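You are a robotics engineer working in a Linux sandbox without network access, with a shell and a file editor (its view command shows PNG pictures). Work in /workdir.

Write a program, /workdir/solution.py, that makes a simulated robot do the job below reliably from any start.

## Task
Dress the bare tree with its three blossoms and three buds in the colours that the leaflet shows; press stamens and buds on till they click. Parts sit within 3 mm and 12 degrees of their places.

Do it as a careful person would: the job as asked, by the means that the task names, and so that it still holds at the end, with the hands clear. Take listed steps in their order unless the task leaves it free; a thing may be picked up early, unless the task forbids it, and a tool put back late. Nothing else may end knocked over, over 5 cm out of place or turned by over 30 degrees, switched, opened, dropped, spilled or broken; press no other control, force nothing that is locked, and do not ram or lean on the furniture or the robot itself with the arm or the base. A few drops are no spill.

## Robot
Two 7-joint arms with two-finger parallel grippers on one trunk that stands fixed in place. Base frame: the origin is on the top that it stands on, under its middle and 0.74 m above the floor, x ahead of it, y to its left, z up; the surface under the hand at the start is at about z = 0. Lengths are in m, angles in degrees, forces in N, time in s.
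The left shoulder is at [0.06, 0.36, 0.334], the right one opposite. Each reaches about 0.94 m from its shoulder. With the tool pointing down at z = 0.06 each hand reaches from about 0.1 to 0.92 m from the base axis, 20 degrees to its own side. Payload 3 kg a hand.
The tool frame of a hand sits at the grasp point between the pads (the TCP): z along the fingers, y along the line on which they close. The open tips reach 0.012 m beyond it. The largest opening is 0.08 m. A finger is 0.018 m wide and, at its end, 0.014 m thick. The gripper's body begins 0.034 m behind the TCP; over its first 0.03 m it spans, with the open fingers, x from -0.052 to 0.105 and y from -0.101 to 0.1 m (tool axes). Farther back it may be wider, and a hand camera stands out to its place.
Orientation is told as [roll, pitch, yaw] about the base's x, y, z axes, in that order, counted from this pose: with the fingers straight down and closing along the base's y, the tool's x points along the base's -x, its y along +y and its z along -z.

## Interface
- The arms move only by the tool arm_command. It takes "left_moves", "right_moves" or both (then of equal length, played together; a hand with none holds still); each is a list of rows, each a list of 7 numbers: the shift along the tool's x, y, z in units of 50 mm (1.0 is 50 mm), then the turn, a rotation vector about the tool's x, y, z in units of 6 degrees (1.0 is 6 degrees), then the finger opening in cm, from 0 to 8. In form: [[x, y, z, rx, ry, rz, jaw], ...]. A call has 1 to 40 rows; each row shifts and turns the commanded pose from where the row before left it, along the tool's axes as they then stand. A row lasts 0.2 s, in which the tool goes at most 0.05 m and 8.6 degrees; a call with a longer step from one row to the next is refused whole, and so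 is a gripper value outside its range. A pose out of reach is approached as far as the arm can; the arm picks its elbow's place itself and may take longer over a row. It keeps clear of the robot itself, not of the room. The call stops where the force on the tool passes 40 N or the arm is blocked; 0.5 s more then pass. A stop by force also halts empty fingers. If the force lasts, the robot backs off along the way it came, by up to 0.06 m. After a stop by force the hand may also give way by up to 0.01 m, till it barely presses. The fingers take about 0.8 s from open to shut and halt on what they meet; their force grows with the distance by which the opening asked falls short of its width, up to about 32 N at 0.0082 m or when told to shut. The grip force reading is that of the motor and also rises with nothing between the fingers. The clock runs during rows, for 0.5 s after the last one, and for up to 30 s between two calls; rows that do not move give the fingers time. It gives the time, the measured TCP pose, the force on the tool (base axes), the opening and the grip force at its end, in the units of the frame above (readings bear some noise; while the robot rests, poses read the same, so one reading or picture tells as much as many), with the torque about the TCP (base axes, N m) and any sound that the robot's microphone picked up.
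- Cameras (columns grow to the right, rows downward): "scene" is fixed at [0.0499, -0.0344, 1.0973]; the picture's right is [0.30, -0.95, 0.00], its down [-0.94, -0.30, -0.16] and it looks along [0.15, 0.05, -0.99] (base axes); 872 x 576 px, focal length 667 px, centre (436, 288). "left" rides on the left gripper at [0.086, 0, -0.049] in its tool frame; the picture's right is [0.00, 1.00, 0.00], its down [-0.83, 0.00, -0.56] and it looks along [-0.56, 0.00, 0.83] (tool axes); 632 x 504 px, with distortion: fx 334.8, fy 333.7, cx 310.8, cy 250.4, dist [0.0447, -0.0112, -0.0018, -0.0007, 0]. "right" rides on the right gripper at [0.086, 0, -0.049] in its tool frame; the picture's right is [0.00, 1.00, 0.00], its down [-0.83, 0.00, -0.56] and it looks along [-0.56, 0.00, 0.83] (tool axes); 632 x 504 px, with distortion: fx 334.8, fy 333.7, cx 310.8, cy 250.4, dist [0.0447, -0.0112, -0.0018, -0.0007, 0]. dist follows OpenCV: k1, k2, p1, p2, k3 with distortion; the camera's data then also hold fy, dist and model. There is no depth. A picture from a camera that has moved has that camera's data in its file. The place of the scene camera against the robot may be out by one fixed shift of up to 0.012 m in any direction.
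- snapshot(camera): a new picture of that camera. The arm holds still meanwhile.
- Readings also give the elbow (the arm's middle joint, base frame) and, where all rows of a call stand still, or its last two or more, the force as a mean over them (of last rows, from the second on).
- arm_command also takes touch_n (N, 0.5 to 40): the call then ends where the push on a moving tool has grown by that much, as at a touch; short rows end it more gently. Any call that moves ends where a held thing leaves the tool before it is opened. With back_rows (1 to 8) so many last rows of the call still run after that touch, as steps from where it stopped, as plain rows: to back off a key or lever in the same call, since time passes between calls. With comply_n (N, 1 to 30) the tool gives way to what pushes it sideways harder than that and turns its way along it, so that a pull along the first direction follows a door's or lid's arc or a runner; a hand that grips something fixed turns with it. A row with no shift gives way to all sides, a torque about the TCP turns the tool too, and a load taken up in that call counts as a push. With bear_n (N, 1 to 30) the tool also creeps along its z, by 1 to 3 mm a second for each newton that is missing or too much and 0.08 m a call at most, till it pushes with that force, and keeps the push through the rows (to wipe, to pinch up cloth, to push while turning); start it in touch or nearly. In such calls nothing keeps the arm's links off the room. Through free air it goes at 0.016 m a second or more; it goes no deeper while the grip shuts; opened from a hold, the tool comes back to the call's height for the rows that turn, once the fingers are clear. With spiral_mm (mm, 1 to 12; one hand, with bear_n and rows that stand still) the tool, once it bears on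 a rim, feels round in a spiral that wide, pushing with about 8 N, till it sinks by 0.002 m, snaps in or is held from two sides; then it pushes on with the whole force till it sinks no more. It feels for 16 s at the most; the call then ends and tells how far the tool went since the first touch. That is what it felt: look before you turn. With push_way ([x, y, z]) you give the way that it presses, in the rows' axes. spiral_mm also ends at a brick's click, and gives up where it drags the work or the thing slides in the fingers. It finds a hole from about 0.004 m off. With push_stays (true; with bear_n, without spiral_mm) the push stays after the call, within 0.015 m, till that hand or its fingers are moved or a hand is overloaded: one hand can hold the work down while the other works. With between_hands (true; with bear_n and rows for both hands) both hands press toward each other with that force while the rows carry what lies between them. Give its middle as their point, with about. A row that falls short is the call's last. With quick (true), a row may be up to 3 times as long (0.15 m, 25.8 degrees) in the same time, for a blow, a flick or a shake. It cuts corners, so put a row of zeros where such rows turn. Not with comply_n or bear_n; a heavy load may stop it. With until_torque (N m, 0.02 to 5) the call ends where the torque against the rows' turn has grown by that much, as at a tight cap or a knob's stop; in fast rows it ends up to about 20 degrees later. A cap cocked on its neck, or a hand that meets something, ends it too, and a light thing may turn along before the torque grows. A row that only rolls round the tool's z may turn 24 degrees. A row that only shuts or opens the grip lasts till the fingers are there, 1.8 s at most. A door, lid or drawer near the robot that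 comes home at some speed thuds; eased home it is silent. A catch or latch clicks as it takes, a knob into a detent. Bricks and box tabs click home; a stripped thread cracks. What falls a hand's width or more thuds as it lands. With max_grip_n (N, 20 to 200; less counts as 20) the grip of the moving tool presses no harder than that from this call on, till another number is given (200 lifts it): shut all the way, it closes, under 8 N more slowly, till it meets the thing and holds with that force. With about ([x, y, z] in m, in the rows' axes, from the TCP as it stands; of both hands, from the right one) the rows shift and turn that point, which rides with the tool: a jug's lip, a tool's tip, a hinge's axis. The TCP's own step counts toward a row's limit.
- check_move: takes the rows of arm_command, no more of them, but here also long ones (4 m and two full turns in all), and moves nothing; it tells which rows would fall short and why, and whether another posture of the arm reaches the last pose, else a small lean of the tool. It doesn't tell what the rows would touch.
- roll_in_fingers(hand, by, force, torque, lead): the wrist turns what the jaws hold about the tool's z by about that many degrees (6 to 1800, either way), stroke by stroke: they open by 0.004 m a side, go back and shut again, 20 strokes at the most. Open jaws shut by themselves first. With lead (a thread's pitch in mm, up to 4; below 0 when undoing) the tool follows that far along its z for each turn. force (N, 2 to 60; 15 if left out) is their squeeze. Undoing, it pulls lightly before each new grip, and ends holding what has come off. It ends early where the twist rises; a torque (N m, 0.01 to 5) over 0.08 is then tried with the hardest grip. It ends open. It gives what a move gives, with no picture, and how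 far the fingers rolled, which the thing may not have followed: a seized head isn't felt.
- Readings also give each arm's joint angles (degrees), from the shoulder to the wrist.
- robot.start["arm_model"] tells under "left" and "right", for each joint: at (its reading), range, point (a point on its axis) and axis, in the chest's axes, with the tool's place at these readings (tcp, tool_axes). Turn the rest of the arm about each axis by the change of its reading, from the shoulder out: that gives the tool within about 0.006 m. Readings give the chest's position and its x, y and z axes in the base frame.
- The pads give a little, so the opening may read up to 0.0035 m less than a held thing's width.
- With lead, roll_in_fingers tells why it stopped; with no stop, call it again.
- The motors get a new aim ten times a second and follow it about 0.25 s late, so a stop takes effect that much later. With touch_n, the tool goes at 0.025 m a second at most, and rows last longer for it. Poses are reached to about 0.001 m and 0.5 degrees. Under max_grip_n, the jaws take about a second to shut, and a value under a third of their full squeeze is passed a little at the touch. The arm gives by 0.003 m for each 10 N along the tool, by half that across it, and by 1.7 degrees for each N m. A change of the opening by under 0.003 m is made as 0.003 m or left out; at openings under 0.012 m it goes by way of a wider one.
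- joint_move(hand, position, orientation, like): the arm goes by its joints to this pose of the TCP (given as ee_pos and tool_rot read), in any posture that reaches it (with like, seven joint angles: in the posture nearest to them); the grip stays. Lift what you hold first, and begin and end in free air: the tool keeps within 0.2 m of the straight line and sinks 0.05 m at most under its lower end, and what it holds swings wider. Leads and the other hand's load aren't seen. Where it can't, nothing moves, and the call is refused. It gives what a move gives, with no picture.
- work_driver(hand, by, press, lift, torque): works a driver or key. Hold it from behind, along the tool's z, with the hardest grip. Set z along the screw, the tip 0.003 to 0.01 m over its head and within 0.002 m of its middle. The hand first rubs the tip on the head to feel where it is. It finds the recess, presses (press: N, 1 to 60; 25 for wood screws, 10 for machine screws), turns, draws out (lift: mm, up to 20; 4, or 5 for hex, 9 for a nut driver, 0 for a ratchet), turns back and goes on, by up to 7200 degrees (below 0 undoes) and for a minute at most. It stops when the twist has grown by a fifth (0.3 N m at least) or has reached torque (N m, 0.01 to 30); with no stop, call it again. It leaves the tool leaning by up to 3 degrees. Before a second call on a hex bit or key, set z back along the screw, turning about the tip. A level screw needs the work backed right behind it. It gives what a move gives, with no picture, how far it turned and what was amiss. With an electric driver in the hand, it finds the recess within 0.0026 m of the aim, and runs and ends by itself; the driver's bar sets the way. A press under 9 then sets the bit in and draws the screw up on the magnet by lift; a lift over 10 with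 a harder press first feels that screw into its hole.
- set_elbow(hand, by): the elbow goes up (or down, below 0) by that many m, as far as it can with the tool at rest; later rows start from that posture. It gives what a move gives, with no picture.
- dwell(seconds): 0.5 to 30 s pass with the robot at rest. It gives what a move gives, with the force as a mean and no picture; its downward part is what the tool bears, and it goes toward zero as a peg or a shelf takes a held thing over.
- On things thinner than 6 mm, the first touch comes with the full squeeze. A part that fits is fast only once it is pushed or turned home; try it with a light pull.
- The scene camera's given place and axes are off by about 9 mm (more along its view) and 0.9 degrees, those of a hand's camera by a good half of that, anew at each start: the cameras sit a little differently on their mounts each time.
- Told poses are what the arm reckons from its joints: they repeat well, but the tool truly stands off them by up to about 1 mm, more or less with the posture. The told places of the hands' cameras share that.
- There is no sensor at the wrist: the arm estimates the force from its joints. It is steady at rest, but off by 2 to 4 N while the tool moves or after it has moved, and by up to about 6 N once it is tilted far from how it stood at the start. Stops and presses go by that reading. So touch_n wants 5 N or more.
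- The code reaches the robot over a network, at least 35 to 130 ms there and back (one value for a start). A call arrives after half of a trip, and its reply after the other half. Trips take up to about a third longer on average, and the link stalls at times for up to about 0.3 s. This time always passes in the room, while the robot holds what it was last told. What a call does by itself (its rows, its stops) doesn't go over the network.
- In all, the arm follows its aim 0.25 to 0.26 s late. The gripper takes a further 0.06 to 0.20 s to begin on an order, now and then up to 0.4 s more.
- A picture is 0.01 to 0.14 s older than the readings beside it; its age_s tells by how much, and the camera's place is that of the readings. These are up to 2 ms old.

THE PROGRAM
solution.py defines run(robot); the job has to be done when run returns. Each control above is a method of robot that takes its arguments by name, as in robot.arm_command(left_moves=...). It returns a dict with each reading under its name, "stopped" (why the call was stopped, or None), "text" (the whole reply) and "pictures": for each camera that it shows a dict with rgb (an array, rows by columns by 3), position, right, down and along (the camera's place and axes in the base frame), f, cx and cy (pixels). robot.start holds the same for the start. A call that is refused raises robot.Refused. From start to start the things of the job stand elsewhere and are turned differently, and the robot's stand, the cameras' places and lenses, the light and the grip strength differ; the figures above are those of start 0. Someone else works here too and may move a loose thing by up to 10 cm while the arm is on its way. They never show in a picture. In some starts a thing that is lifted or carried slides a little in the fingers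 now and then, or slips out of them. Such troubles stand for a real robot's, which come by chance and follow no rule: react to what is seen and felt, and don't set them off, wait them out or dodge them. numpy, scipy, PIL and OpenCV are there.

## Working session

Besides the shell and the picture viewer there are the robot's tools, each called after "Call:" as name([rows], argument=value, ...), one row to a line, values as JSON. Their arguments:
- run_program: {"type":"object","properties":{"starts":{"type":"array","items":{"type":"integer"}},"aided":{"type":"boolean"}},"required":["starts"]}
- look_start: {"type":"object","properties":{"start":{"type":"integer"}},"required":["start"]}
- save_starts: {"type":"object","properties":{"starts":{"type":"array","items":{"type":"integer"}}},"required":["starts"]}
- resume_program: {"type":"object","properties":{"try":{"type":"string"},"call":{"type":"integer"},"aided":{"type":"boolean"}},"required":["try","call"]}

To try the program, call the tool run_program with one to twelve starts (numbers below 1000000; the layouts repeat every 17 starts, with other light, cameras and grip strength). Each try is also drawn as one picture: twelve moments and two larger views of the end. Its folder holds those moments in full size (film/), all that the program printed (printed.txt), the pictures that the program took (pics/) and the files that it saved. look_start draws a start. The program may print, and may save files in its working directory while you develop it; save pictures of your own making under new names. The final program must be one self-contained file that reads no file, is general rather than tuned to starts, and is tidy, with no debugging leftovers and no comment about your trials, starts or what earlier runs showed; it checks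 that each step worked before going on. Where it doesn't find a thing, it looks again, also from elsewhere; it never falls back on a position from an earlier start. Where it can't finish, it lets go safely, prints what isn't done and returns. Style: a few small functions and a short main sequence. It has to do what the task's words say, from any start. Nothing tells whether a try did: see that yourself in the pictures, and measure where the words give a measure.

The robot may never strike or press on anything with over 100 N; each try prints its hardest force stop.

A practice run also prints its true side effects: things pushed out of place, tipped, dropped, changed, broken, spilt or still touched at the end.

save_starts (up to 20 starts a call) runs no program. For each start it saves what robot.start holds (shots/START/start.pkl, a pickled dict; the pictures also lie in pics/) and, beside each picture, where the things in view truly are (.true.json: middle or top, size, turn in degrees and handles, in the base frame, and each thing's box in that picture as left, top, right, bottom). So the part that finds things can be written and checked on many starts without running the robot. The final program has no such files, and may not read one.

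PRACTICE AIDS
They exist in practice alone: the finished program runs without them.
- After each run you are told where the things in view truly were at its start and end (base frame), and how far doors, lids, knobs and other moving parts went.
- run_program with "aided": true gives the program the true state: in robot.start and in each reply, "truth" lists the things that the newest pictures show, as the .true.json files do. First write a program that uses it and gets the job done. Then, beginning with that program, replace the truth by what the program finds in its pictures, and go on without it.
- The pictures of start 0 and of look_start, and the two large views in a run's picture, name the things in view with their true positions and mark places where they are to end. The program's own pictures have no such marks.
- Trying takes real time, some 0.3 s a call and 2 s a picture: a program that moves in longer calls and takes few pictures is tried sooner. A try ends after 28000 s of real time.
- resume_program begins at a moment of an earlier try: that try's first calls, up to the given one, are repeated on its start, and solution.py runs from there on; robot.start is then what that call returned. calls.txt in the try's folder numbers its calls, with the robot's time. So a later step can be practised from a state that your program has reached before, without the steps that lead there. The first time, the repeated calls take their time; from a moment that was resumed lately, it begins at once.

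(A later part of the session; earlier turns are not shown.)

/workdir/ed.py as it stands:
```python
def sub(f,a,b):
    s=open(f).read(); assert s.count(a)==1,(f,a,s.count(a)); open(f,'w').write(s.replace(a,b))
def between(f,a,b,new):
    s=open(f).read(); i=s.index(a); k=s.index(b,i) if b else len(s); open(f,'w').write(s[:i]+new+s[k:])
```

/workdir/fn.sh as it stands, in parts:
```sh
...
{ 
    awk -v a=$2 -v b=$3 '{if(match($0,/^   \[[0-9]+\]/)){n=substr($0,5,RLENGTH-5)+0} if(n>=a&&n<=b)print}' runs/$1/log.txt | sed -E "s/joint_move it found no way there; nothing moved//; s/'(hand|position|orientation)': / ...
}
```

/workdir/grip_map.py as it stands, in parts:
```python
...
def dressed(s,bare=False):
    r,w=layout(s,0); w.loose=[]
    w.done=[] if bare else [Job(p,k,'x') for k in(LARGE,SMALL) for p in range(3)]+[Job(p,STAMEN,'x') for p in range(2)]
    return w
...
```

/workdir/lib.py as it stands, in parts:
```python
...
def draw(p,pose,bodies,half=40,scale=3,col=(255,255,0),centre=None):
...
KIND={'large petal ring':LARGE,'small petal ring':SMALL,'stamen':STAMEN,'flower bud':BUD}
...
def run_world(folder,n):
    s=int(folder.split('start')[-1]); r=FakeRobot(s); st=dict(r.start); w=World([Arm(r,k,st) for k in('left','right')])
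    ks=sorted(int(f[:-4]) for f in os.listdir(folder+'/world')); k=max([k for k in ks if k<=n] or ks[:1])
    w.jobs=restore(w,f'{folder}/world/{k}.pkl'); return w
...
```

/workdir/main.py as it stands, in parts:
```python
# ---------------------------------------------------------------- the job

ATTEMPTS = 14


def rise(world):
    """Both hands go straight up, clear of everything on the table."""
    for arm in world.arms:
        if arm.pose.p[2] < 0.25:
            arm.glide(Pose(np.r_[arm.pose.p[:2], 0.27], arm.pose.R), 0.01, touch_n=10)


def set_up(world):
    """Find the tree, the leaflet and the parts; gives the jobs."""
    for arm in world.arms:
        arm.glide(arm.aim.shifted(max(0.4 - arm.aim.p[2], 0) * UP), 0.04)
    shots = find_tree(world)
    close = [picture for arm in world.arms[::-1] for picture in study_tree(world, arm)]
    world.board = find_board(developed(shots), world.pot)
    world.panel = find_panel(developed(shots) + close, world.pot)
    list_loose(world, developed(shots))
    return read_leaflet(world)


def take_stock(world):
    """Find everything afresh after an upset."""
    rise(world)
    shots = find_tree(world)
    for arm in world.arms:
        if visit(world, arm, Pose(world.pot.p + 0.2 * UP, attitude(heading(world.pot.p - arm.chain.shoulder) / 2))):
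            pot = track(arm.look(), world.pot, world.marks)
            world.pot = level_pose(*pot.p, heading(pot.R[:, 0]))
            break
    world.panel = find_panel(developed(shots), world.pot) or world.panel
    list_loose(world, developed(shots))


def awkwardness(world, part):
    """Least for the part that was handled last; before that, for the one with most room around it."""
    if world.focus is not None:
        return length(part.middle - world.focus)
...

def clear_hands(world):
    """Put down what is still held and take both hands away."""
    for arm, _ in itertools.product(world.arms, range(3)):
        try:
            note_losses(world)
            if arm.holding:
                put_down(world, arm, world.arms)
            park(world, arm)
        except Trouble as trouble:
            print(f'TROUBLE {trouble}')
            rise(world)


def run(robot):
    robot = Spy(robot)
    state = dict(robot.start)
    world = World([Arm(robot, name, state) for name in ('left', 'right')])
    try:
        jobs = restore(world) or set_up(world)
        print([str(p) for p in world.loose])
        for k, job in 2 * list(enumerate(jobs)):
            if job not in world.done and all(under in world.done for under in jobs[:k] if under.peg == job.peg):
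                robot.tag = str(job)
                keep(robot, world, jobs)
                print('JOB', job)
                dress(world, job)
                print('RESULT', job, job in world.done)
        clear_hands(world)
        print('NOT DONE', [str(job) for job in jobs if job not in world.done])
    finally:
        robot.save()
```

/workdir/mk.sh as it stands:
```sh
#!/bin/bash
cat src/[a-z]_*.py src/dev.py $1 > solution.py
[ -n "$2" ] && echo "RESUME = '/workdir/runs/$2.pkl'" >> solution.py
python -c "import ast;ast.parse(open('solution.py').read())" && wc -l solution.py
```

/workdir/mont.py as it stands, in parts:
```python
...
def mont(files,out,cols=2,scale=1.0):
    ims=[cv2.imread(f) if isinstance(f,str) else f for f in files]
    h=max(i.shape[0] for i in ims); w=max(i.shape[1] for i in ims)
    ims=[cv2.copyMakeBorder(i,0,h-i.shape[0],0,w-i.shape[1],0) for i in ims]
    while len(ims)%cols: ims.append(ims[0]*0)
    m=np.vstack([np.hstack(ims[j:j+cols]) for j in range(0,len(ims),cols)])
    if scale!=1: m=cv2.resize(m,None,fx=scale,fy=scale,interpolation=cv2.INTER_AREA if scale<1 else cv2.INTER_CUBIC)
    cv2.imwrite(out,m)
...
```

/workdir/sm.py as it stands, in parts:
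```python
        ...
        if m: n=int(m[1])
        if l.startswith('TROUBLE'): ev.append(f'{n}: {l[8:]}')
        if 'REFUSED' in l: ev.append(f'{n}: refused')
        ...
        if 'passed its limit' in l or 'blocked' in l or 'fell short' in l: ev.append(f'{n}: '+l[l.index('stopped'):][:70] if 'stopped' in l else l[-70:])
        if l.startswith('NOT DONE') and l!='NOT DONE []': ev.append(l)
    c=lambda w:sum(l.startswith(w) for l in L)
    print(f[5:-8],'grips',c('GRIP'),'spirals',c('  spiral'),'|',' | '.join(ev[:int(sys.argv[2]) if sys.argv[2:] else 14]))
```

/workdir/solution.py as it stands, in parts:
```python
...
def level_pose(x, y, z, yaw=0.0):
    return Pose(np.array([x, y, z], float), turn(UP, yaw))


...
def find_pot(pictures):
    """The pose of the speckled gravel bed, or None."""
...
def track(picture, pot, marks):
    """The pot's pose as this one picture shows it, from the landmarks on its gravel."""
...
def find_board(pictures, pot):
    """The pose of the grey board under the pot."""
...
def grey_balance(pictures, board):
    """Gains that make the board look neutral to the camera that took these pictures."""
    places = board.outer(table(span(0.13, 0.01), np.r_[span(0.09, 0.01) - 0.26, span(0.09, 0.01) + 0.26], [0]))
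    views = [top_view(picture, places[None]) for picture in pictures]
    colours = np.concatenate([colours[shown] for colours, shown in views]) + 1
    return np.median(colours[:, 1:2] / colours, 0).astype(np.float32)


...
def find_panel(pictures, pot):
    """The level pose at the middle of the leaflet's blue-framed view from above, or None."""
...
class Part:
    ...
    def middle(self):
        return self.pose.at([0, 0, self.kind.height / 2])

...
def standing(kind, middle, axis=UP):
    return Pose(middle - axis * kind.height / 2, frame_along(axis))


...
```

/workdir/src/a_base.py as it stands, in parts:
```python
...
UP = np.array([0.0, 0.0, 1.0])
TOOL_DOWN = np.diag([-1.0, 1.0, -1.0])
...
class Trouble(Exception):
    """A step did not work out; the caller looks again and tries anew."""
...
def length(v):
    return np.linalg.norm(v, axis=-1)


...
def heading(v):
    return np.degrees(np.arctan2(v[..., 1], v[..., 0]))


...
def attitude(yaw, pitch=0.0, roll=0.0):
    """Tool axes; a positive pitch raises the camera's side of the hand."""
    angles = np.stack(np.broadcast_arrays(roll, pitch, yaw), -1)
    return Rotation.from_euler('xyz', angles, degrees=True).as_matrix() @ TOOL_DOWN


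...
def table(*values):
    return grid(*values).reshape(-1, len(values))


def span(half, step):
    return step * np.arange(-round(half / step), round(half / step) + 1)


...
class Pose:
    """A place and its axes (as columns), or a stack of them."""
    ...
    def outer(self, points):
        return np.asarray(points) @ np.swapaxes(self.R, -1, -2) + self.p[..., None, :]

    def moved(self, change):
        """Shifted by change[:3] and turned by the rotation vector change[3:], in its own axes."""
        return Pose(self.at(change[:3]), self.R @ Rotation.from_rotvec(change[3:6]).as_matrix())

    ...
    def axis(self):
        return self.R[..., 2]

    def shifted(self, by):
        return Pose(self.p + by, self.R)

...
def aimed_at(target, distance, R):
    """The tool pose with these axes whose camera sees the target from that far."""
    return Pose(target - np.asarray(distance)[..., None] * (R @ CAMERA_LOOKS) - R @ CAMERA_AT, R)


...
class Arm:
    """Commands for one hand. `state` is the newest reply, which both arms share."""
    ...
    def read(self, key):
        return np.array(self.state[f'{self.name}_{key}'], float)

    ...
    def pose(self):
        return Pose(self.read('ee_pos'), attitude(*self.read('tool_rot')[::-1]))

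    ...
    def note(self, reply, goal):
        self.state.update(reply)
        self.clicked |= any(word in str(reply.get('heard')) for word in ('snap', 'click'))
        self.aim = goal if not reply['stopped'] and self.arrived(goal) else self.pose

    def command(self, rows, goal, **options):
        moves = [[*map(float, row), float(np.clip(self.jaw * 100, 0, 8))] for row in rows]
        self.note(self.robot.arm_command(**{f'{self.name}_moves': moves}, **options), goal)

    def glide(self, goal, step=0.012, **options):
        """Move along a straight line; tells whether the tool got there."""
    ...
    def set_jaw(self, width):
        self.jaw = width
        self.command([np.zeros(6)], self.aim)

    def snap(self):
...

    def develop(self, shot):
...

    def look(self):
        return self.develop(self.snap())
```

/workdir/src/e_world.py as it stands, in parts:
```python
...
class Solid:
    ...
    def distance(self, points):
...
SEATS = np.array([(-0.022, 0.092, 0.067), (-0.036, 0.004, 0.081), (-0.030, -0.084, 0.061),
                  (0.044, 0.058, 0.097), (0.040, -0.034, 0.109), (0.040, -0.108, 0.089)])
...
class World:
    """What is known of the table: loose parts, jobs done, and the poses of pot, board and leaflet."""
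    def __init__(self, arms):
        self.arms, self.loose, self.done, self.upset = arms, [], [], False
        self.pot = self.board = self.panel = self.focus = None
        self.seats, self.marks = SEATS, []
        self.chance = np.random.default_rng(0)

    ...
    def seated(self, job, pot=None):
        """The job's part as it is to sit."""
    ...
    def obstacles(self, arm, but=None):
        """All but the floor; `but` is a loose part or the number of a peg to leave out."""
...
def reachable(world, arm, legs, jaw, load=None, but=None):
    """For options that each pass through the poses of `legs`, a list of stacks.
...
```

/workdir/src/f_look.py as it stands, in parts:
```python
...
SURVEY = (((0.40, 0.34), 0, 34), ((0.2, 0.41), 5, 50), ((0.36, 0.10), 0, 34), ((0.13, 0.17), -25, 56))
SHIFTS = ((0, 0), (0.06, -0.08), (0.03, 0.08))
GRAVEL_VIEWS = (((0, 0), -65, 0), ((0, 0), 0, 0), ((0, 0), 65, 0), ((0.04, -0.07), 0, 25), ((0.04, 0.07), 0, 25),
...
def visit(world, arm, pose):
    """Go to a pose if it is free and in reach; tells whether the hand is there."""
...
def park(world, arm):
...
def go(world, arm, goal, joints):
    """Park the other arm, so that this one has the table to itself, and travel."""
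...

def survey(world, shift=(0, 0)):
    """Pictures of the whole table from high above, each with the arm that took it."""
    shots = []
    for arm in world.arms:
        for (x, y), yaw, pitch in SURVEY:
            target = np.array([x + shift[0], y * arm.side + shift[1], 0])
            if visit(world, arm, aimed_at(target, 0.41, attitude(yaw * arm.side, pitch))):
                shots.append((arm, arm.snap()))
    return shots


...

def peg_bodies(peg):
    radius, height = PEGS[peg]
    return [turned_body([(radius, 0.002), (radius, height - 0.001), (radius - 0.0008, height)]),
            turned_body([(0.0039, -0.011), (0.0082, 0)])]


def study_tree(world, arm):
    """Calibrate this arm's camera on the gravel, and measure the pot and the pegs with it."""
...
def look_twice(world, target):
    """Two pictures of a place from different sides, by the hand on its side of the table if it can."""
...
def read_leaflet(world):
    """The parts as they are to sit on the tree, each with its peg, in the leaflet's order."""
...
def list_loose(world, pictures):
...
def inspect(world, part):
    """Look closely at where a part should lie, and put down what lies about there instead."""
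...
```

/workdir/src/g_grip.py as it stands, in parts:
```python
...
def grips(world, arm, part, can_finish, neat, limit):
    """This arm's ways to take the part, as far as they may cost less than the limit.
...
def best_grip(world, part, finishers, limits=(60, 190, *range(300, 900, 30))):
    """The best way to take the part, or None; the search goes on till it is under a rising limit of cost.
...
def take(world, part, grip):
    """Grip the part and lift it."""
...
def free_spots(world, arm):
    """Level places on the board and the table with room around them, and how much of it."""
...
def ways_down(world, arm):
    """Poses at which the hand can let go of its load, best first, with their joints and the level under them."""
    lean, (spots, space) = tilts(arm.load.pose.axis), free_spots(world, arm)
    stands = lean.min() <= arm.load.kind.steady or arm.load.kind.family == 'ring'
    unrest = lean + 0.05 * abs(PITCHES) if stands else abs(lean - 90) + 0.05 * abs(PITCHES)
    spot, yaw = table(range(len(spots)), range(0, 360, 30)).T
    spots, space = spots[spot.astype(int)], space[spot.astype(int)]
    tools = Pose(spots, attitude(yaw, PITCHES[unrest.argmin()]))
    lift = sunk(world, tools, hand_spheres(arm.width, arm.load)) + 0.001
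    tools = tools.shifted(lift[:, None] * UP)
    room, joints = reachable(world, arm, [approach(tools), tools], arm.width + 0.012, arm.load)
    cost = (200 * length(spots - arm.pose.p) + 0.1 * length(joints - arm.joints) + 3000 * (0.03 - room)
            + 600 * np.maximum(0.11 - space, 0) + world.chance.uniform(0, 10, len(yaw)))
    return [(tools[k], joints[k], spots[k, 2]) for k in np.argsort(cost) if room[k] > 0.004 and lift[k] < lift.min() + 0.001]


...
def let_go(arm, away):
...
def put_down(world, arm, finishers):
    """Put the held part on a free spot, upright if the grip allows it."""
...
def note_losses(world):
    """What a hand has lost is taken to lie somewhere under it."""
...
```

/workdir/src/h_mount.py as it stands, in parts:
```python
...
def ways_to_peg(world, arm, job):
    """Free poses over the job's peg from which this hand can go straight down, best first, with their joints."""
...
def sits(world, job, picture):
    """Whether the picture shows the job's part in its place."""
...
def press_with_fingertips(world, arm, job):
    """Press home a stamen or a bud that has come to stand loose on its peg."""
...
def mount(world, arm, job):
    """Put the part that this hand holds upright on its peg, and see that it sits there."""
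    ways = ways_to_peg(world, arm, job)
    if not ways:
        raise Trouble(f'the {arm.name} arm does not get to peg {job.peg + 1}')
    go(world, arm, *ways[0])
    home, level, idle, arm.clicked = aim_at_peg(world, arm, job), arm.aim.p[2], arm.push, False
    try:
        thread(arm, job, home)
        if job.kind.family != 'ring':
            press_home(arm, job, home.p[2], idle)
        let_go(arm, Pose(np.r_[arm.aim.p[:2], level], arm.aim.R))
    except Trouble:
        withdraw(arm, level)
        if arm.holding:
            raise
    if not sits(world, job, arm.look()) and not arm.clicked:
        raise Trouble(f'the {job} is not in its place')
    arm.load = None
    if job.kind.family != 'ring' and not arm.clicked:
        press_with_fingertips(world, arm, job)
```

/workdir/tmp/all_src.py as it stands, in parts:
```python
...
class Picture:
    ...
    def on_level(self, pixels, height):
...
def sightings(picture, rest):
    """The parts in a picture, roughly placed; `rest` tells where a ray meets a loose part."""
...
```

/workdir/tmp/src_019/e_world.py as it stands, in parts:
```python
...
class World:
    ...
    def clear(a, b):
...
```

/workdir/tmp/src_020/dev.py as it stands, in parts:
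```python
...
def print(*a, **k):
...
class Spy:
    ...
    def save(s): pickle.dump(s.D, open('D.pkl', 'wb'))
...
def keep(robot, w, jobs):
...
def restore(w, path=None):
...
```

```bash
cd /workdir && python - <<'E'
from ed import *
f='src/f_look.py'
between(f,'def survey(','def peg_bodies','''def survey(world):
    """Pictures of the whole table from high above, each with the arm that took it; the views differ each time."""
    shift, shots = SHIFTS[world.surveys % len(SHIFTS)], []
    world.surveys += 1
    for arm in world.arms:
        for (x, y), yaw, pitch in SURVEY:
            target = np.array([x + shift[0], y * arm.side + shift[1], 0])
            if visit(world, arm, aimed_at(target, 0.41, attitude(yaw * arm.side, pitch))):
                shots.append((arm, arm.snap()))
    return shots


def developed(shots, only=None):
    return [arm.develop(shot) for arm, shot in shots if only in (None, arm)]


def balance(world, shots, places):
    for arm in world.arms:
        arm.gains = arm.gains * grey_balance(developed(shots, arm), places)


def find_tree(world, shots):
    """Find pot and board, and set the cameras' colours by them."""
    pot = find_pot(developed(shots))
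    if not pot:
        raise Trouble('the tree is not to be seen')
    balance(world, shots, pot.outer(table(span(0.045, 0.005), span(0.11, 0.005), [0])))
    board = find_board(developed(shots), pot)[0]
    balance(world, shots, board.outer(table(span(0.13, 0.01), np.add.outer([-0.26, 0.26], span(0.09, 0.01)).ravel(), [0])))
    world.pot, world.board = pot, board


''')
sub(f,'SHIFTS = ((0, 0), (0.06, -0.08), (0.03, 0.08))','SHIFTS = ((0, 0), (0.06, -0.08), (0.03, 0.08), (0.08, 0))')
f='src/e_world.py'
sub(f,"self.seats, self.marks = SEATS, []","self.seats, self.marks, self.surveys = SEATS, [], 0")
f='src/a_base.py'
sub(f,"""        self.note(self.robot.arm_command(**{f'{self.name}_moves': moves}, **options), goal)
""","""        try:
            reply = self.robot.arm_command(**{f'{self.name}_moves': moves}, **options)
        except self.robot.Refused as refusal:
            raise Trouble(f'the {self.name} arm refuses a move: {refusal}') from None
        self.note(reply, goal)
""")
f='src/g_grip.py'
sub(f,"""            + 600 * np.maximum(0.11 - space, 0) + world.chance.uniform(0, 10, len(yaw)))""",
"""            + 600 * np.maximum(0.11 - space, 0) + 600 * np.maximum(length(spots - arm.chain.shoulder) - 0.7, 0)
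            + world.chance.uniform(0, 10, len(yaw)))""")
f='src/h_mount.py'
sub(f,"""    if not sits(world, job, arm.look()) and not arm.clicked:
        raise Trouble(f'the {job} is not in its place')
    arm.load = None
    if job.kind.family != 'ring' and not arm.clicked:
        press_with_fingertips(world, arm, job)
""","""    if not sits(world, job, arm.look()) and not arm.clicked:
        raise Trouble(f'the {job} is not in its place')
    arm.load = None
    if job.kind.family != 'ring' and not arm.clicked:
        press_with_fingertips(world, arm, job)
""")
open('main.py','w').write('''# ---------------------------------------------------------------- the job

ATTEMPTS = 14
PASSES = 3


def rise(world, level=0.27):
    """Both hands go straight up, clear of everything on the table."""
    for arm in world.arms:
        if arm.pose.p[2] < level - 0.01:
            arm.aim = arm.pose
            arm.glide(Pose(np.r_[arm.pose.p[:2], level], arm.pose.R), 0.02)


def set_up(world):
    """Find the tree, the leaflet and the parts; gives the jobs."""
    world.pot = world.board = world.panel = None
    rise(world, 0.4)
    shots = survey(world)
    find_tree(world, shots)
    close = [picture for arm in world.arms[::-1] for picture in study_tree(world, arm)]
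    world.board, support = find_board(developed(shots), world.pot)
    world.panel = find_panel(developed(shots) + close, world.pot)
    if support < 0.3 or not world.panel:
        raise Trouble('the board or the leaflet is not to be seen')
    list_loose(world, developed(shots))
    return read_leaflet(world)


def take_stock(world):
    """Find everything afresh after an upset."""
    rise(world)
    shots = survey(world)
    find_tree(world, shots)
    for arm in world.arms:
        if visit(world, arm, Pose(world.pot.p + 0.2 * UP, attitude(heading(world.pot.p - arm.chain.shoulder) / 2))):
            pot = track(arm.look(), world.pot, world.marks)
            world.pot = level_pose(*pot.p, heading(pot.R[:, 0]))
            break
    world.panel = find_panel(developed(shots), world.pot) or world.panel
    list_loose(world, developed(shots))


def awkwardness(world, part):
    """Least for the part that was handled last; before that, for the one with most room around it."""
    if world.focus is not None:
        return length(part.middle - world.focus)
    return -min(solid.distance(part.middle) for solid in world.obstacles(world.arms[0], but=part))


def locate(world, job):
    """A measured loose part for the job, looking closely and searching afresh as needed."""
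    surveys = world.surveys + 2
    for _ in range(12):
        doubtful = [part for part in world.loose if not part.sure and part.kind.family == job.kind.family]
        part = min(filter(job.fits, world.loose), key=lambda part: awkwardness(world, part), default=None)
        if part and part.sure:
            return part
        if part:
            world.focus = part.middle
            inspect(world, part)
        elif world.surveys < surveys:
            list_loose(world, developed(survey(world)))
        elif doubtful:
            inspect(world, doubtful[0])
    raise Trouble(f'no {job.colour} {job.kind.name} is to be found')


def advance(world, job):
    """Take the job's part once, and put it on its peg or else where it is better to take."""
    finishers = [arm for arm in world.arms if ways_to_peg(world, arm, job)]
    for arm in world.arms:
        if arm.holding:
            put_down(world, arm, finishers)
    part = locate(world, job)
    grip = best_grip(world, part, finishers)
    if not grip:
        part.sure = False
        raise Trouble(f'no hand can take the {part}')
    take(world, part, grip)
    if grip.regrips == 0:
        mount(world, grip.arm, job)
        world.done.append(job)


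def attempt(world, step, *arguments):
    """What the step gives, or None after trouble."""
    try:
        return step(world, *arguments)
    except Trouble as trouble:
        print(f'Trying again: {trouble}.')
        world.upset |= isinstance(trouble, Upset)
        return None


def dress(world, job):
    """Work at one job till it is done or the attempts are used up."""
    world.focus = None
    for arm in world.arms:
        arm.dead_ends.clear()
    for _ in range(ATTEMPTS):
        note_losses(world)
        attempt(world, *([take_stock] if world.upset else [advance, job]))
        if job in world.done:
            return


def clear_hands(world):
    """Put down what is still held and take both hands away."""
    for arm, _ in itertools.product(world.arms, range(3)):
        try:
            note_losses(world)
            if arm.holding:
                put_down(world, arm, world.arms)
            park(world, arm)
        except Trouble as trouble:
            print(f'TROUBLE {trouble}')
            rise(world)


def run(robot):
    state = dict(robot.start)
    world = World([Arm(robot, name, state) for name in ('left', 'right')])
    jobs = next(filter(None, (attempt(world, set_up) for _ in SHIFTS)), None)
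    if not jobs:
        print('Not done: the tree, its board or the leaflet could not be made out, so no part was moved.')
        return
    for k, job in PASSES * list(enumerate(jobs)):
        if job not in world.done and all(under in world.done for under in jobs[:k] if under.peg == job.peg):
            dress(world, job)
    clear_hands(world)
    left = [str(job) for job in jobs if job not in world.done]
    print(f'Not done: {", ".join(left)}.' if left else 'The tree is dressed.')
''')
sub('main.py','''    list_loose(world, developed(shots))


def awkwardness''','''    list_loose(world, developed(shots))
    world.upset = False


def awkwardness''')
sub('main.py','''    list_loose(world, developed(shots))
    return read_leaflet(world)''','''    list_loose(world, developed(shots))
    world.upset = False
    return read_leaflet(world)''')
between('main.py','def clear_hands','def run(','''def retire(world, arm):
    """Put down what the hand still holds and take it away; tells that this is done."""
    note_losses(world)
    if arm.holding:
        put_down(world, arm, world.arms)
    park(world, arm)
    return True


def give_up(world, arm):
    """Lower the hand till it touches, let go there and rise."""
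    start = arm.aim = arm.pose
    if arm.holding:
        arm.glide(Pose(start.p * [1, 1, 0], start.R), 0.005, touch_n=6)
        let_go(arm, start)
    rise(world, 0.35)


def clear_hands(world):
    for arm in world.arms:
        if not any(attempt(world, retire, arm) for _ in range(4)):
            attempt(world, give_up, arm)


''')
s=open('src/dev.py').read()
s+='''

def _trace(name, show):
    f = globals()[name]
    def g(*a, **k):
        r = f(*a, **k); t = show(r, *a)
        if t: print(t)
        return r
    globals()[name] = g
_mm = lambda v: np.round(np.asarray(v) * 1000, 1)
_last = {}
def _dev_setup():
    global print
    _trace('fit_part', lambda r, *a: _last.update(pose=r[0], support=round(float(r[1]), 2)))
    _trace('measure', lambda r, p, seen: f"measure {seen[0]} {_last.get('support')} " + (f'{r.middle} {r.pose.axis}' if r else 'None'))
    _trace('still_there', lambda r, arm, part: f"still there {part} {r} {_mm(_last['pose'].p - part.pose.p)} {_last['support']}")
    _trace('sits', lambda r, w, job, p: f"sits {job} {r} {_mm(_last['pose'].p - w.seated(job).pose.p)} {_last['support']}")
    _trace('in_fingers', lambda r, arm, p: f"in fingers {arm.load} was {_mm(arm.load.pose.p)} is {_mm(r.p)} {np.round(np.degrees(r.axis[:2]), 1)} {_last['support']}")
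    _trace('track', lambda r, p, pot, m: f"track {_mm(r.p - pot.p)} {np.round(Rotation.from_matrix(pot.R.T @ r.R).as_rotvec(degrees=True), 2)}")
    _trace('find_board', lambda r, *a: f'board {r[0].p} {r[1]:.2f}')
    _trace('study_tree', lambda r, w, arm: f'tree {arm.name} {arm.mount} {w.pot.p}')
    _trace('list_loose', lambda r, w, p: 'LOOSE ' + ', '.join(f'{p} {p.middle[:2].round(2)}' for p in w.loose))
    _trace('thread', lambda r, arm, job, home: f'threaded {_mm(arm.pose.p - home.p)}')
    take0, dress0, set_up0, run0 = take, dress, set_up, run
    def take1(world, part, grip):
        print('GRIP', part, part.pose.p, part.pose.axis, grip.arm.name, 'regrips', grip.regrips, 'cost', round(grip.cost)); return take0(world, part, grip)
    def set_up1(world):
        _last['jobs'] = restore(world) or set_up0(world); print('JOBS', [str(j) for j in _last['jobs']]); return _last['jobs']
    def dress1(world, job):
        robot = world.arms[0].robot; robot.tag = str(job); keep(robot, world, _last['jobs']); print('JOB', job)
        dress0(world, job); print('RESULT', job, job in world.done)
    def run1(robot):
        robot = Spy(robot)
        try: run0(robot)
        finally: robot.save()
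    globals().update(take=take1, dress=dress1, set_up=set_up1, run=run1)
'''
open('src/dev.py','w').write(s)
open('mk.sh','w').write('''#!/bin/bash
# mk.sh final | mk.sh dev [run/world/N] [extra.py]
cat src/[a-z]_*.py main.py > solution.py
if [ "$1" != final ]; then
  cat src/dev.py >> solution.py; echo "_dev_setup()" >> solution.py
  [ -n "$2" ] && echo "RESUME = '/workdir/runs/$2.pkl'" >> solution.py
  [ -n "$3" ] && cat $3 >> solution.py
fi
python -c "import ast;ast.parse(open('solution.py').read())" && wc -l solution.py
''')
sub('sm.py',"if l.startswith('TROUBLE'): ev.append(f'{n}: {l[8:]}')","if l.startswith(('TROUBLE','Trying again')): ev.append(f'{n}: {l[l.index(\" \",7):]}')")
sub('sm.py',"if l.startswith('NOT DONE') and l!='NOT DONE []': ev.append(l)","if l.startswith('Not done'): ev.append(l)")
sub('sm.py',"c('  spiral')","sum('it sank' in l or 'felt' in l for l in L)")
E
ls runs/021_start8/world; grep -n "KEPT\|JOB" runs/021_start8/log.txt | head -8; head -40 runs/021_start8/calls.txt | tail -8
cat > exp9.py <<'E'

def run(robot):
    robot = Spy(robot); state = dict(robot.start)
    world = World([Arm(robot, name, state) for name in ('left', 'right')]); jobs = restore(world)
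    arm = world.arms[0]
    spots = [(0.40, 0.38), (0.30, 0.40), (0.42, 0.27), (0.3, 0.28), (0.42,0.55), (0.3,0.55)]
    try:
        for job, spot in zip(jobs[:6], spots):
            try:
                part = locate(world, job)
                options = [g for g in grips(world, arm, part, False, True, 250) if -29 < Rotation.from_matrix(g.tool.R @ TOOL_DOWN).as_euler('xyz', degrees=True)[1] < -10]
                grip = min(options, key=lambda g: g.cost + 3 * Rotation.from_matrix(g.tool.R @ TOOL_DOWN).as_euler('xyz', degrees=True)[1])
                take(world, part, grip)
                spots_, room_ = free_spots(world, arm); ok = spots_[:, 1] > 0.2
                yaw, k = table(range(0, 360, 20), range(ok.sum())).T; k = k.astype(int)
                tools = Pose(spots_[ok][k] + 0.072 * UP, attitude(yaw, 89))
                room, joints = reachable(world, arm, [tools], 0.07, arm.load)
                i = np.argmax(np.where(room > 0.004, room_[ok][k] + room, -1))
                go(world, arm, tools[i], joints[i])
                held = arm.load; arm.load = None; arm.set_jaw(0.075); arm.glide(arm.aim.shifted(0.08 * UP))
                robot.tag = 'flip ' + str(job); print('FLIP', job)
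                where = np.r_[tools[i].p[:2], 0.018]
                world.loose.append(replace(held, pose=standing(held.kind, where), sure=False))
                look_twice(world, where); look_twice(world, where)
                print([(t['name'], t['centre'], t['tilt']) for t in robot.truth if 'ring' in t['name']])
            except (Trouble, ValueError) as e:
                print('TROUBLE', e)
        robot.tag = 'survey'; survey(world)
    finally:
        robot.save()
E
```

```text
117.pkl
136.pkl
171.pkl
232.pkl
253.pkl
294.pkl
334.pkl
375.pkl
418.pkl
462.pkl
47.pkl
83.pkl
30:KEPT 47
31:JOB pink large ring on peg 1
71:KEPT 83
72:JOB red large ring on peg 2
110:KEPT 117
111:JOB white large ring on peg 3
134:KEPT 136
135:JOB white small ring on peg 1
33 39.3 s joint_move
34 41.6 s joint_move
35 41.7 s snapshot
36 44.8 s joint_move
37 44.8 s snapshot
38 47.1 s joint_move
39 47.2 s snapshot
40 49.3 s joint_move
```

```bash
cd /workdir && bash mk.sh dev 021_start8/world/47 exp9.py
```

```text
1793 solution.py
```

Call:
resume_program(try="021_start8", call=47, aided=true)

```text
start 8: the program crashed; ended at 202 s after 94 calls; force stops 0; side effects: none; picture: runs/022_start8/film.png
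truly, at the start (base frame, m): large petal ring middle [0.241, 0.506, 0.009], turned -70.0 degrees; small petal ring middle [0.208, 0.393, 0.017], turned 83.0 degrees; large petal ring middle [0.271, 0.295, 0.018], turned 34.0 degrees; small petal ring middle [0.491, 0.088, 0.017], turned 65.0 degrees; large petal ring middle [0.366, 0.536, 0.009], turned 153.0 degrees; small petal ring middle [0.413, 0.315, 0.017], turned 140.0 degrees; stamen middle [0.252, -0.306, 0.016], turned 156.0 degrees; flower bud middle [0.516, -0.268, 0.01], turned 24.0 degrees; stamen middle [0.201, -0.143, 0.016], turned -140.0 degrees; flower bud middle [0.457, -0.308, 0.019], turned 14.0 degrees; stamen middle [0.444, -0.097, 0.016], turned -127.0 degrees; flower bud middle [0.424, -0.183, 0.019], turned 100.0 degrees; blossom tree leaflet middle [0.63, 0.07, 0.133], turned -90.0 degrees; bare tree middle [0.322, 0.07, 0.087], turned -90.0 degrees; grey project board middle [0.35, 0.07, 0.005], turned -90.0 degrees
truly, at the end (base frame, m): large petal ring middle [0.564, 0.486, 0.009], turned -147.0 degrees; small petal ring middle [0.208, 0.393, 0.017], turned 83.0 degrees; large petal ring middle [0.24, 0.541, 0.009], turned 97.0 degrees; small petal ring middle [0.491, 0.088, 0.017], turned 65.0 degrees; large petal ring middle [0.411, 0.529, 0.009], turned -74.0 degrees; small petal ring middle [0.48, 0.457, 0.014], turned 153.0 degrees; stamen middle [0.252, -0.306, 0.016], turned 156.0 degrees; flower bud middle [0.516, -0.268, 0.01], turned 24.0 degrees; stamen middle [0.201, -0.143, 0.016], turned -140.0 degrees; flower bud middle [0.457, -0.308, 0.019], turned 14.0 degrees; stamen middle [0.444, -0.097, 0.016], turned -127.0 degrees; flower bud middle [0.424, -0.183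, 0.019], turned 100.0 degrees; blossom tree leaflet middle [0.63, 0.07, 0.133], turned -90.0 degrees; bare tree middle [0.322, 0.07, 0.087], turned -90.0 degrees; grey project board middle [0.35, 0.07, 0.005], turned -90.0 degrees
Traceback (most recent call last):
  File "solution.py", line 1791, in run
    robot.tag = 'survey'; survey(world)
                          ~~~~~~^^^^^^^
  File "solution.py", line 1056, in survey
    if visit(world, arm, aimed_at(target, 0.41, attitude(yaw * arm.side, pitch))):
       ~~~~~^^^^^^^^^^^^^^^^^^^^^^^^^^^^^^^^^^^^^^^^^^^^^^^^^^^^^^^^^^^^^^^^^^^^^
  File "solution.py", line 1032, in visit
    go(world, arm, pose, joints[0])
    ~~^^^^^^^^^^^^^^^^^^^^^^^^^^^^^
  File "solution.py", line 1046, in go
    travel(world, arm, goal, joints)
    ~~~~~~^^^^^^^^^^^^^^^^^^^^^^^^^^
  File "solution.py", line 1009, in travel
    if arm.swing(poses[step], angles[step]):
       ~~~~~~~~~^^^^^^^^^^^^^^^^^^^^^^^^^^^
  File "solution.py", line 310, in swing
    raise Trouble(f'the {self.load} has slipped out of the fingers')
<run_path>.Trouble: the red small ring has slipped out of the fingers
```

```bash
cd /workdir && cut -c1-330 runs/022_start8/log.txt | sed -E "s/F\[[^]]*\] //; s/t=[0-9.]+ //" | grep -v "joint left" | tail -52
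```

```text
measure pink large ring 0.91 [0.241  0.5063 0.0081] [-0.0021  0.0243  0.9997]
GRIP pink large ring [0.241  0.5063 0.    ] [0. 0. 1.] left regrips 1 cost 131
   [6] arm_c left [0.2605, 0.5141, 0.0984] [0.0, 20.1, 20.0] w=0.07   
still there pink large ring True [ 0.  -0.2 -0.9] 0.91
   [9] arm_c left [0.2412, 0.506, 0.0183] [0.0, -28.0, -109.8] w=0.07   
   [10] arm_c left [0.2411, 0.5059, 0.0183] [0.0, -28.0, -109.8] w=0.0551   
   [11] arm_c left [0.2442, 0.5176, 0.0674] [0.0, -28.0, -109.8] w=0.0551   
   [15] arm_c left [0.5605, 0.4698, 0.0719] [-1.5, 89.0, 78.3] w=0.0751   
   [16] arm_c left [0.56, 0.4699, 0.1521] [-1.1, 88.9, 78.8] w=0.0751   
FLIP pink large ring on peg 1
[('large petal ring', [0.564, 0.486, 0.009], 180), ('small petal ring', [0.208, 0.393, 0.017], 0), ('large petal ring', [0.271, 0.295, 0.018], 0), ('small petal ring', [0.491, 0.088, 0.017], 0), ('large petal ring', [0.366, 0.536, 0.009], 0), ('small petal ring', [0.413, 0.315, 0.017], 0)]
measure red large ring 0.98 [0.2711 0.2948 0.0166] [0.0182 0.0454 0.9988]
GRIP red large ring [0.2711 0.2948 0.009 ] [0. 0. 1.] left regrips 1 cost 153
   [32] arm_c left [0.2907, 0.2877, 0.1072] [0.1, 19.8, -20.0] w=0.07   
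still there red large ring True [-0.2 -0.4 -1.4] 0.98
   [35] arm_c left [0.2715, 0.2951, 0.0312] [-8.0, -28.0, -140.0] w=0.07   
   [36] arm_c left [0.2715, 0.2951, 0.0312] [-8.0, -28.0, -140.0] w=0.0551   
   [37] arm_c left [0.2825, 0.3001, 0.0798] [-8.0, -28.1, -140.0] w=0.0549   
   [41] arm_c left [0.24, 0.5102, 0.0719] [4.9, 89.0, 104.7] w=0.0749   
   [42] arm_c left [0.2399, 0.5103, 0.1519] [4.7, 88.9, 104.5] w=0.0749   
FLIP red large ring on peg 2
[('large petal ring', [0.564, 0.486, 0.009], 180), ('small petal ring', [0.208, 0.393, 0.017], 0), ('large petal ring', [0.24, 0.541, 0.009], 180), ('small petal ring', [0.491, 0.088, 0.017], 0), ('large petal ring', [0.366, 0.536, 0.009], 0), ('small petal ring', [0.413, 0.315, 0.017], 0)]
measure white large ring 0.67 [0.3673 0.5357 0.0085] [ 0.0294 -0.0446  0.9986]
GRIP white large ring [0.3673 0.5357 0.    ] [0. 0. 1.] left regrips 1 cost 132
   [55] arm_c left [0.3644, 0.5338, 0.1011] [0.0, 5.0, 39.9] w=0.0698   
still there white large ring True [-0.3  0.4 -0.5] 0.67
   [58] arm_c left [0.3667, 0.5356, 0.0185] [0.1, -28.0, -159.9] w=0.0698   
   [59] arm_c left [0.3667, 0.5357, 0.0185] [0.1, -28.0, -159.9] w=0.0549   
   [60] arm_c left [0.3781, 0.5396, 0.0677] [0.1, -28.0, -159.9] w=0.0549   
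   [63] arm_c left [0.4001, 0.5105, 0.0717] [-8.8, 89.0, 51.0] w=0.0749   
   [64] arm_c left [0.3997, 0.5099, 0.1516] [-7.7, 88.9, 52.1] w=0.0749   
FLIP white large ring on peg 3
[('large petal ring', [0.564, 0.486, 0.009], 180), ('small petal ring', [0.208, 0.393, 0.017], 0), ('large petal ring', [0.24, 0.541, 0.009], 180), ('small petal ring', [0.491, 0.088, 0.017], 0), ('large petal ring', [0.411, 0.529, 0.009], 180), ('small petal ring', [0.413, 0.315, 0.017], 0)]
measure white small ring 0.71 [0.2077 0.3936 0.0159] [ 0.0191 -0.0031  0.9998]
TROUBLE min() iterable argument is empty
measure pink small ring 1.0 [0.4909 0.088  0.0163] [0.0283 0.0301 0.9991]
TROUBLE min() iterable argument is empty
measure red small ring 0.95 [0.4132 0.315  0.0163] [0.0076 0.0227 0.9997]
GRIP red small ring [0.4132 0.315  0.009 ] [0. 0. 1.] left regrips 1 cost 132
   [87] arm_c left [0.4102, 0.3157, 0.1085] [-0.2, 4.9, -19.9] w=0.0529   
still there red small ring True [-0.1 -0.2 -0.2] 0.95
   [90] arm_c left [0.4126, 0.3145, 0.0264] [0.2, -27.9, -170.0] w=0.0529   
   [91] arm_c left [0.4126, 0.3145, 0.0265] [0.2, -27.9, -170.1] w=0.0382   
   [92] arm_c left [0.4242, 0.3174, 0.0748] [0.2, -27.9, -170.0] w=0.0382   
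TROUBLE the red small ring has slipped out of the fingers
```

```bash
cd /workdir && export OMP_NUM_THREADS=1; cat > flip.py <<'E'
from lib import *
def flips(folder,base):
    D=pickle.load(open(folder+'/D.pkl','rb')); w=run_world(base,47)
    for tag in dict.fromkeys(d['tag'] for d in D if d['tag'].startswith('flip')):
        dd=[d for d in D if d['tag']==tag][:4]
        P=[w.arms[d['h']=='right'].develop(d['pic']) for d in dd]
        aim=P[0].on_level(P[0].middle,0.015)[0]
        t=min([t for t in dd[0]['truth'] if t['name'] in KIND],key=lambda t:length(aim-t['centre']))
        yield tag,w,P,t
if __name__=='__main__':
    ims=[]
    for tag,w,P,t in flips('runs/022_start8','runs/021_start8'):
        for p in P:
            ims.append(draw(p,level_pose(*t['centre']),[],half=75,scale=2))
            print(tag,t['tilt'],[(str(x),(x.middle-t['centre']).round(3)) for x in sightings(p,w.rest) if length(x.middle-t['centre'])<0.05])
    mont(ims,'tmp/v.png',4)
E
python flip.py; tail -5 runs/022_start8/log.txt | cut -c1-250
```

```text
flip pink large ring on peg 1 180 [('pink large ring', array([ 0.   , -0.004,  0.   ]))]
flip pink large ring on peg 1 180 [('pink large ring', array([0.002, 0.002, 0.   ]))]
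flip pink large ring on peg 1 180 [('pink large ring', array([0.002, 0.002, 0.   ]))]
flip pink large ring on peg 1 180 [('pink large ring', array([-0.   , -0.003,  0.   ]))]
flip red large ring on peg 2 180 [('red large ring', array([ 0.002, -0.002,  0.   ]))]
flip red large ring on peg 2 180 [('red large ring', array([0.001, 0.004, 0.   ]))]
flip red large ring on peg 2 180 [('red large ring', array([0.001, 0.004, 0.   ]))]
flip red large ring on peg 2 180 [('red large ring', array([-0.003, -0.001,  0.   ]))]
flip white large ring on peg 3 180 [('white large ring', array([-0.001, -0.002,  0.   ]))]
flip white large ring on peg 3 180 [('white large ring', array([0.003, 0.002, 0.   ]))]
flip white large ring on peg 3 180 [('white large ring', array([0.002, 0.003, 0.   ]))]
flip white large ring on peg 3 180 [('white large ring', array([ 0.002, -0.002,  0.   ]))]
   [91] t=193.0 arm_c left [0.4126, 0.3145, 0.0265] [0.2, -27.9, -170.1] F[2.9, -0.8, 1.6] w=0.0382   
   [92] t=194.6 arm_c left [0.4242, 0.3174, 0.0748] [0.2, -27.9, -170.0] F[1.1, -0.8, 1.2] w=0.0382   
   [93] t=197.7 joint left [0.4625, 0.3466, 0.2086] [-0.1, -17.3, -109.3] F[-0.6, -1.2, 0.3] w=0.0 err 222.1 dq 121.1 J [-2, -10, -1, 149, 21, 50, -127] stopped (left hand): the held thing left the tool; the commanded pose is now the measured  HEARD 
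TROUBLE the red small ring has slipped out of the fingers
   [94] t=201.5 joint left [0.4423, 0.3401, 0.3218] [0.1, 34.0, 0.3] F[1.8, -2.9, 0.2] w=0.0 err 0.5 dq 2.8 J [0, -6, 3, 125, 2, 95, 2]  
```

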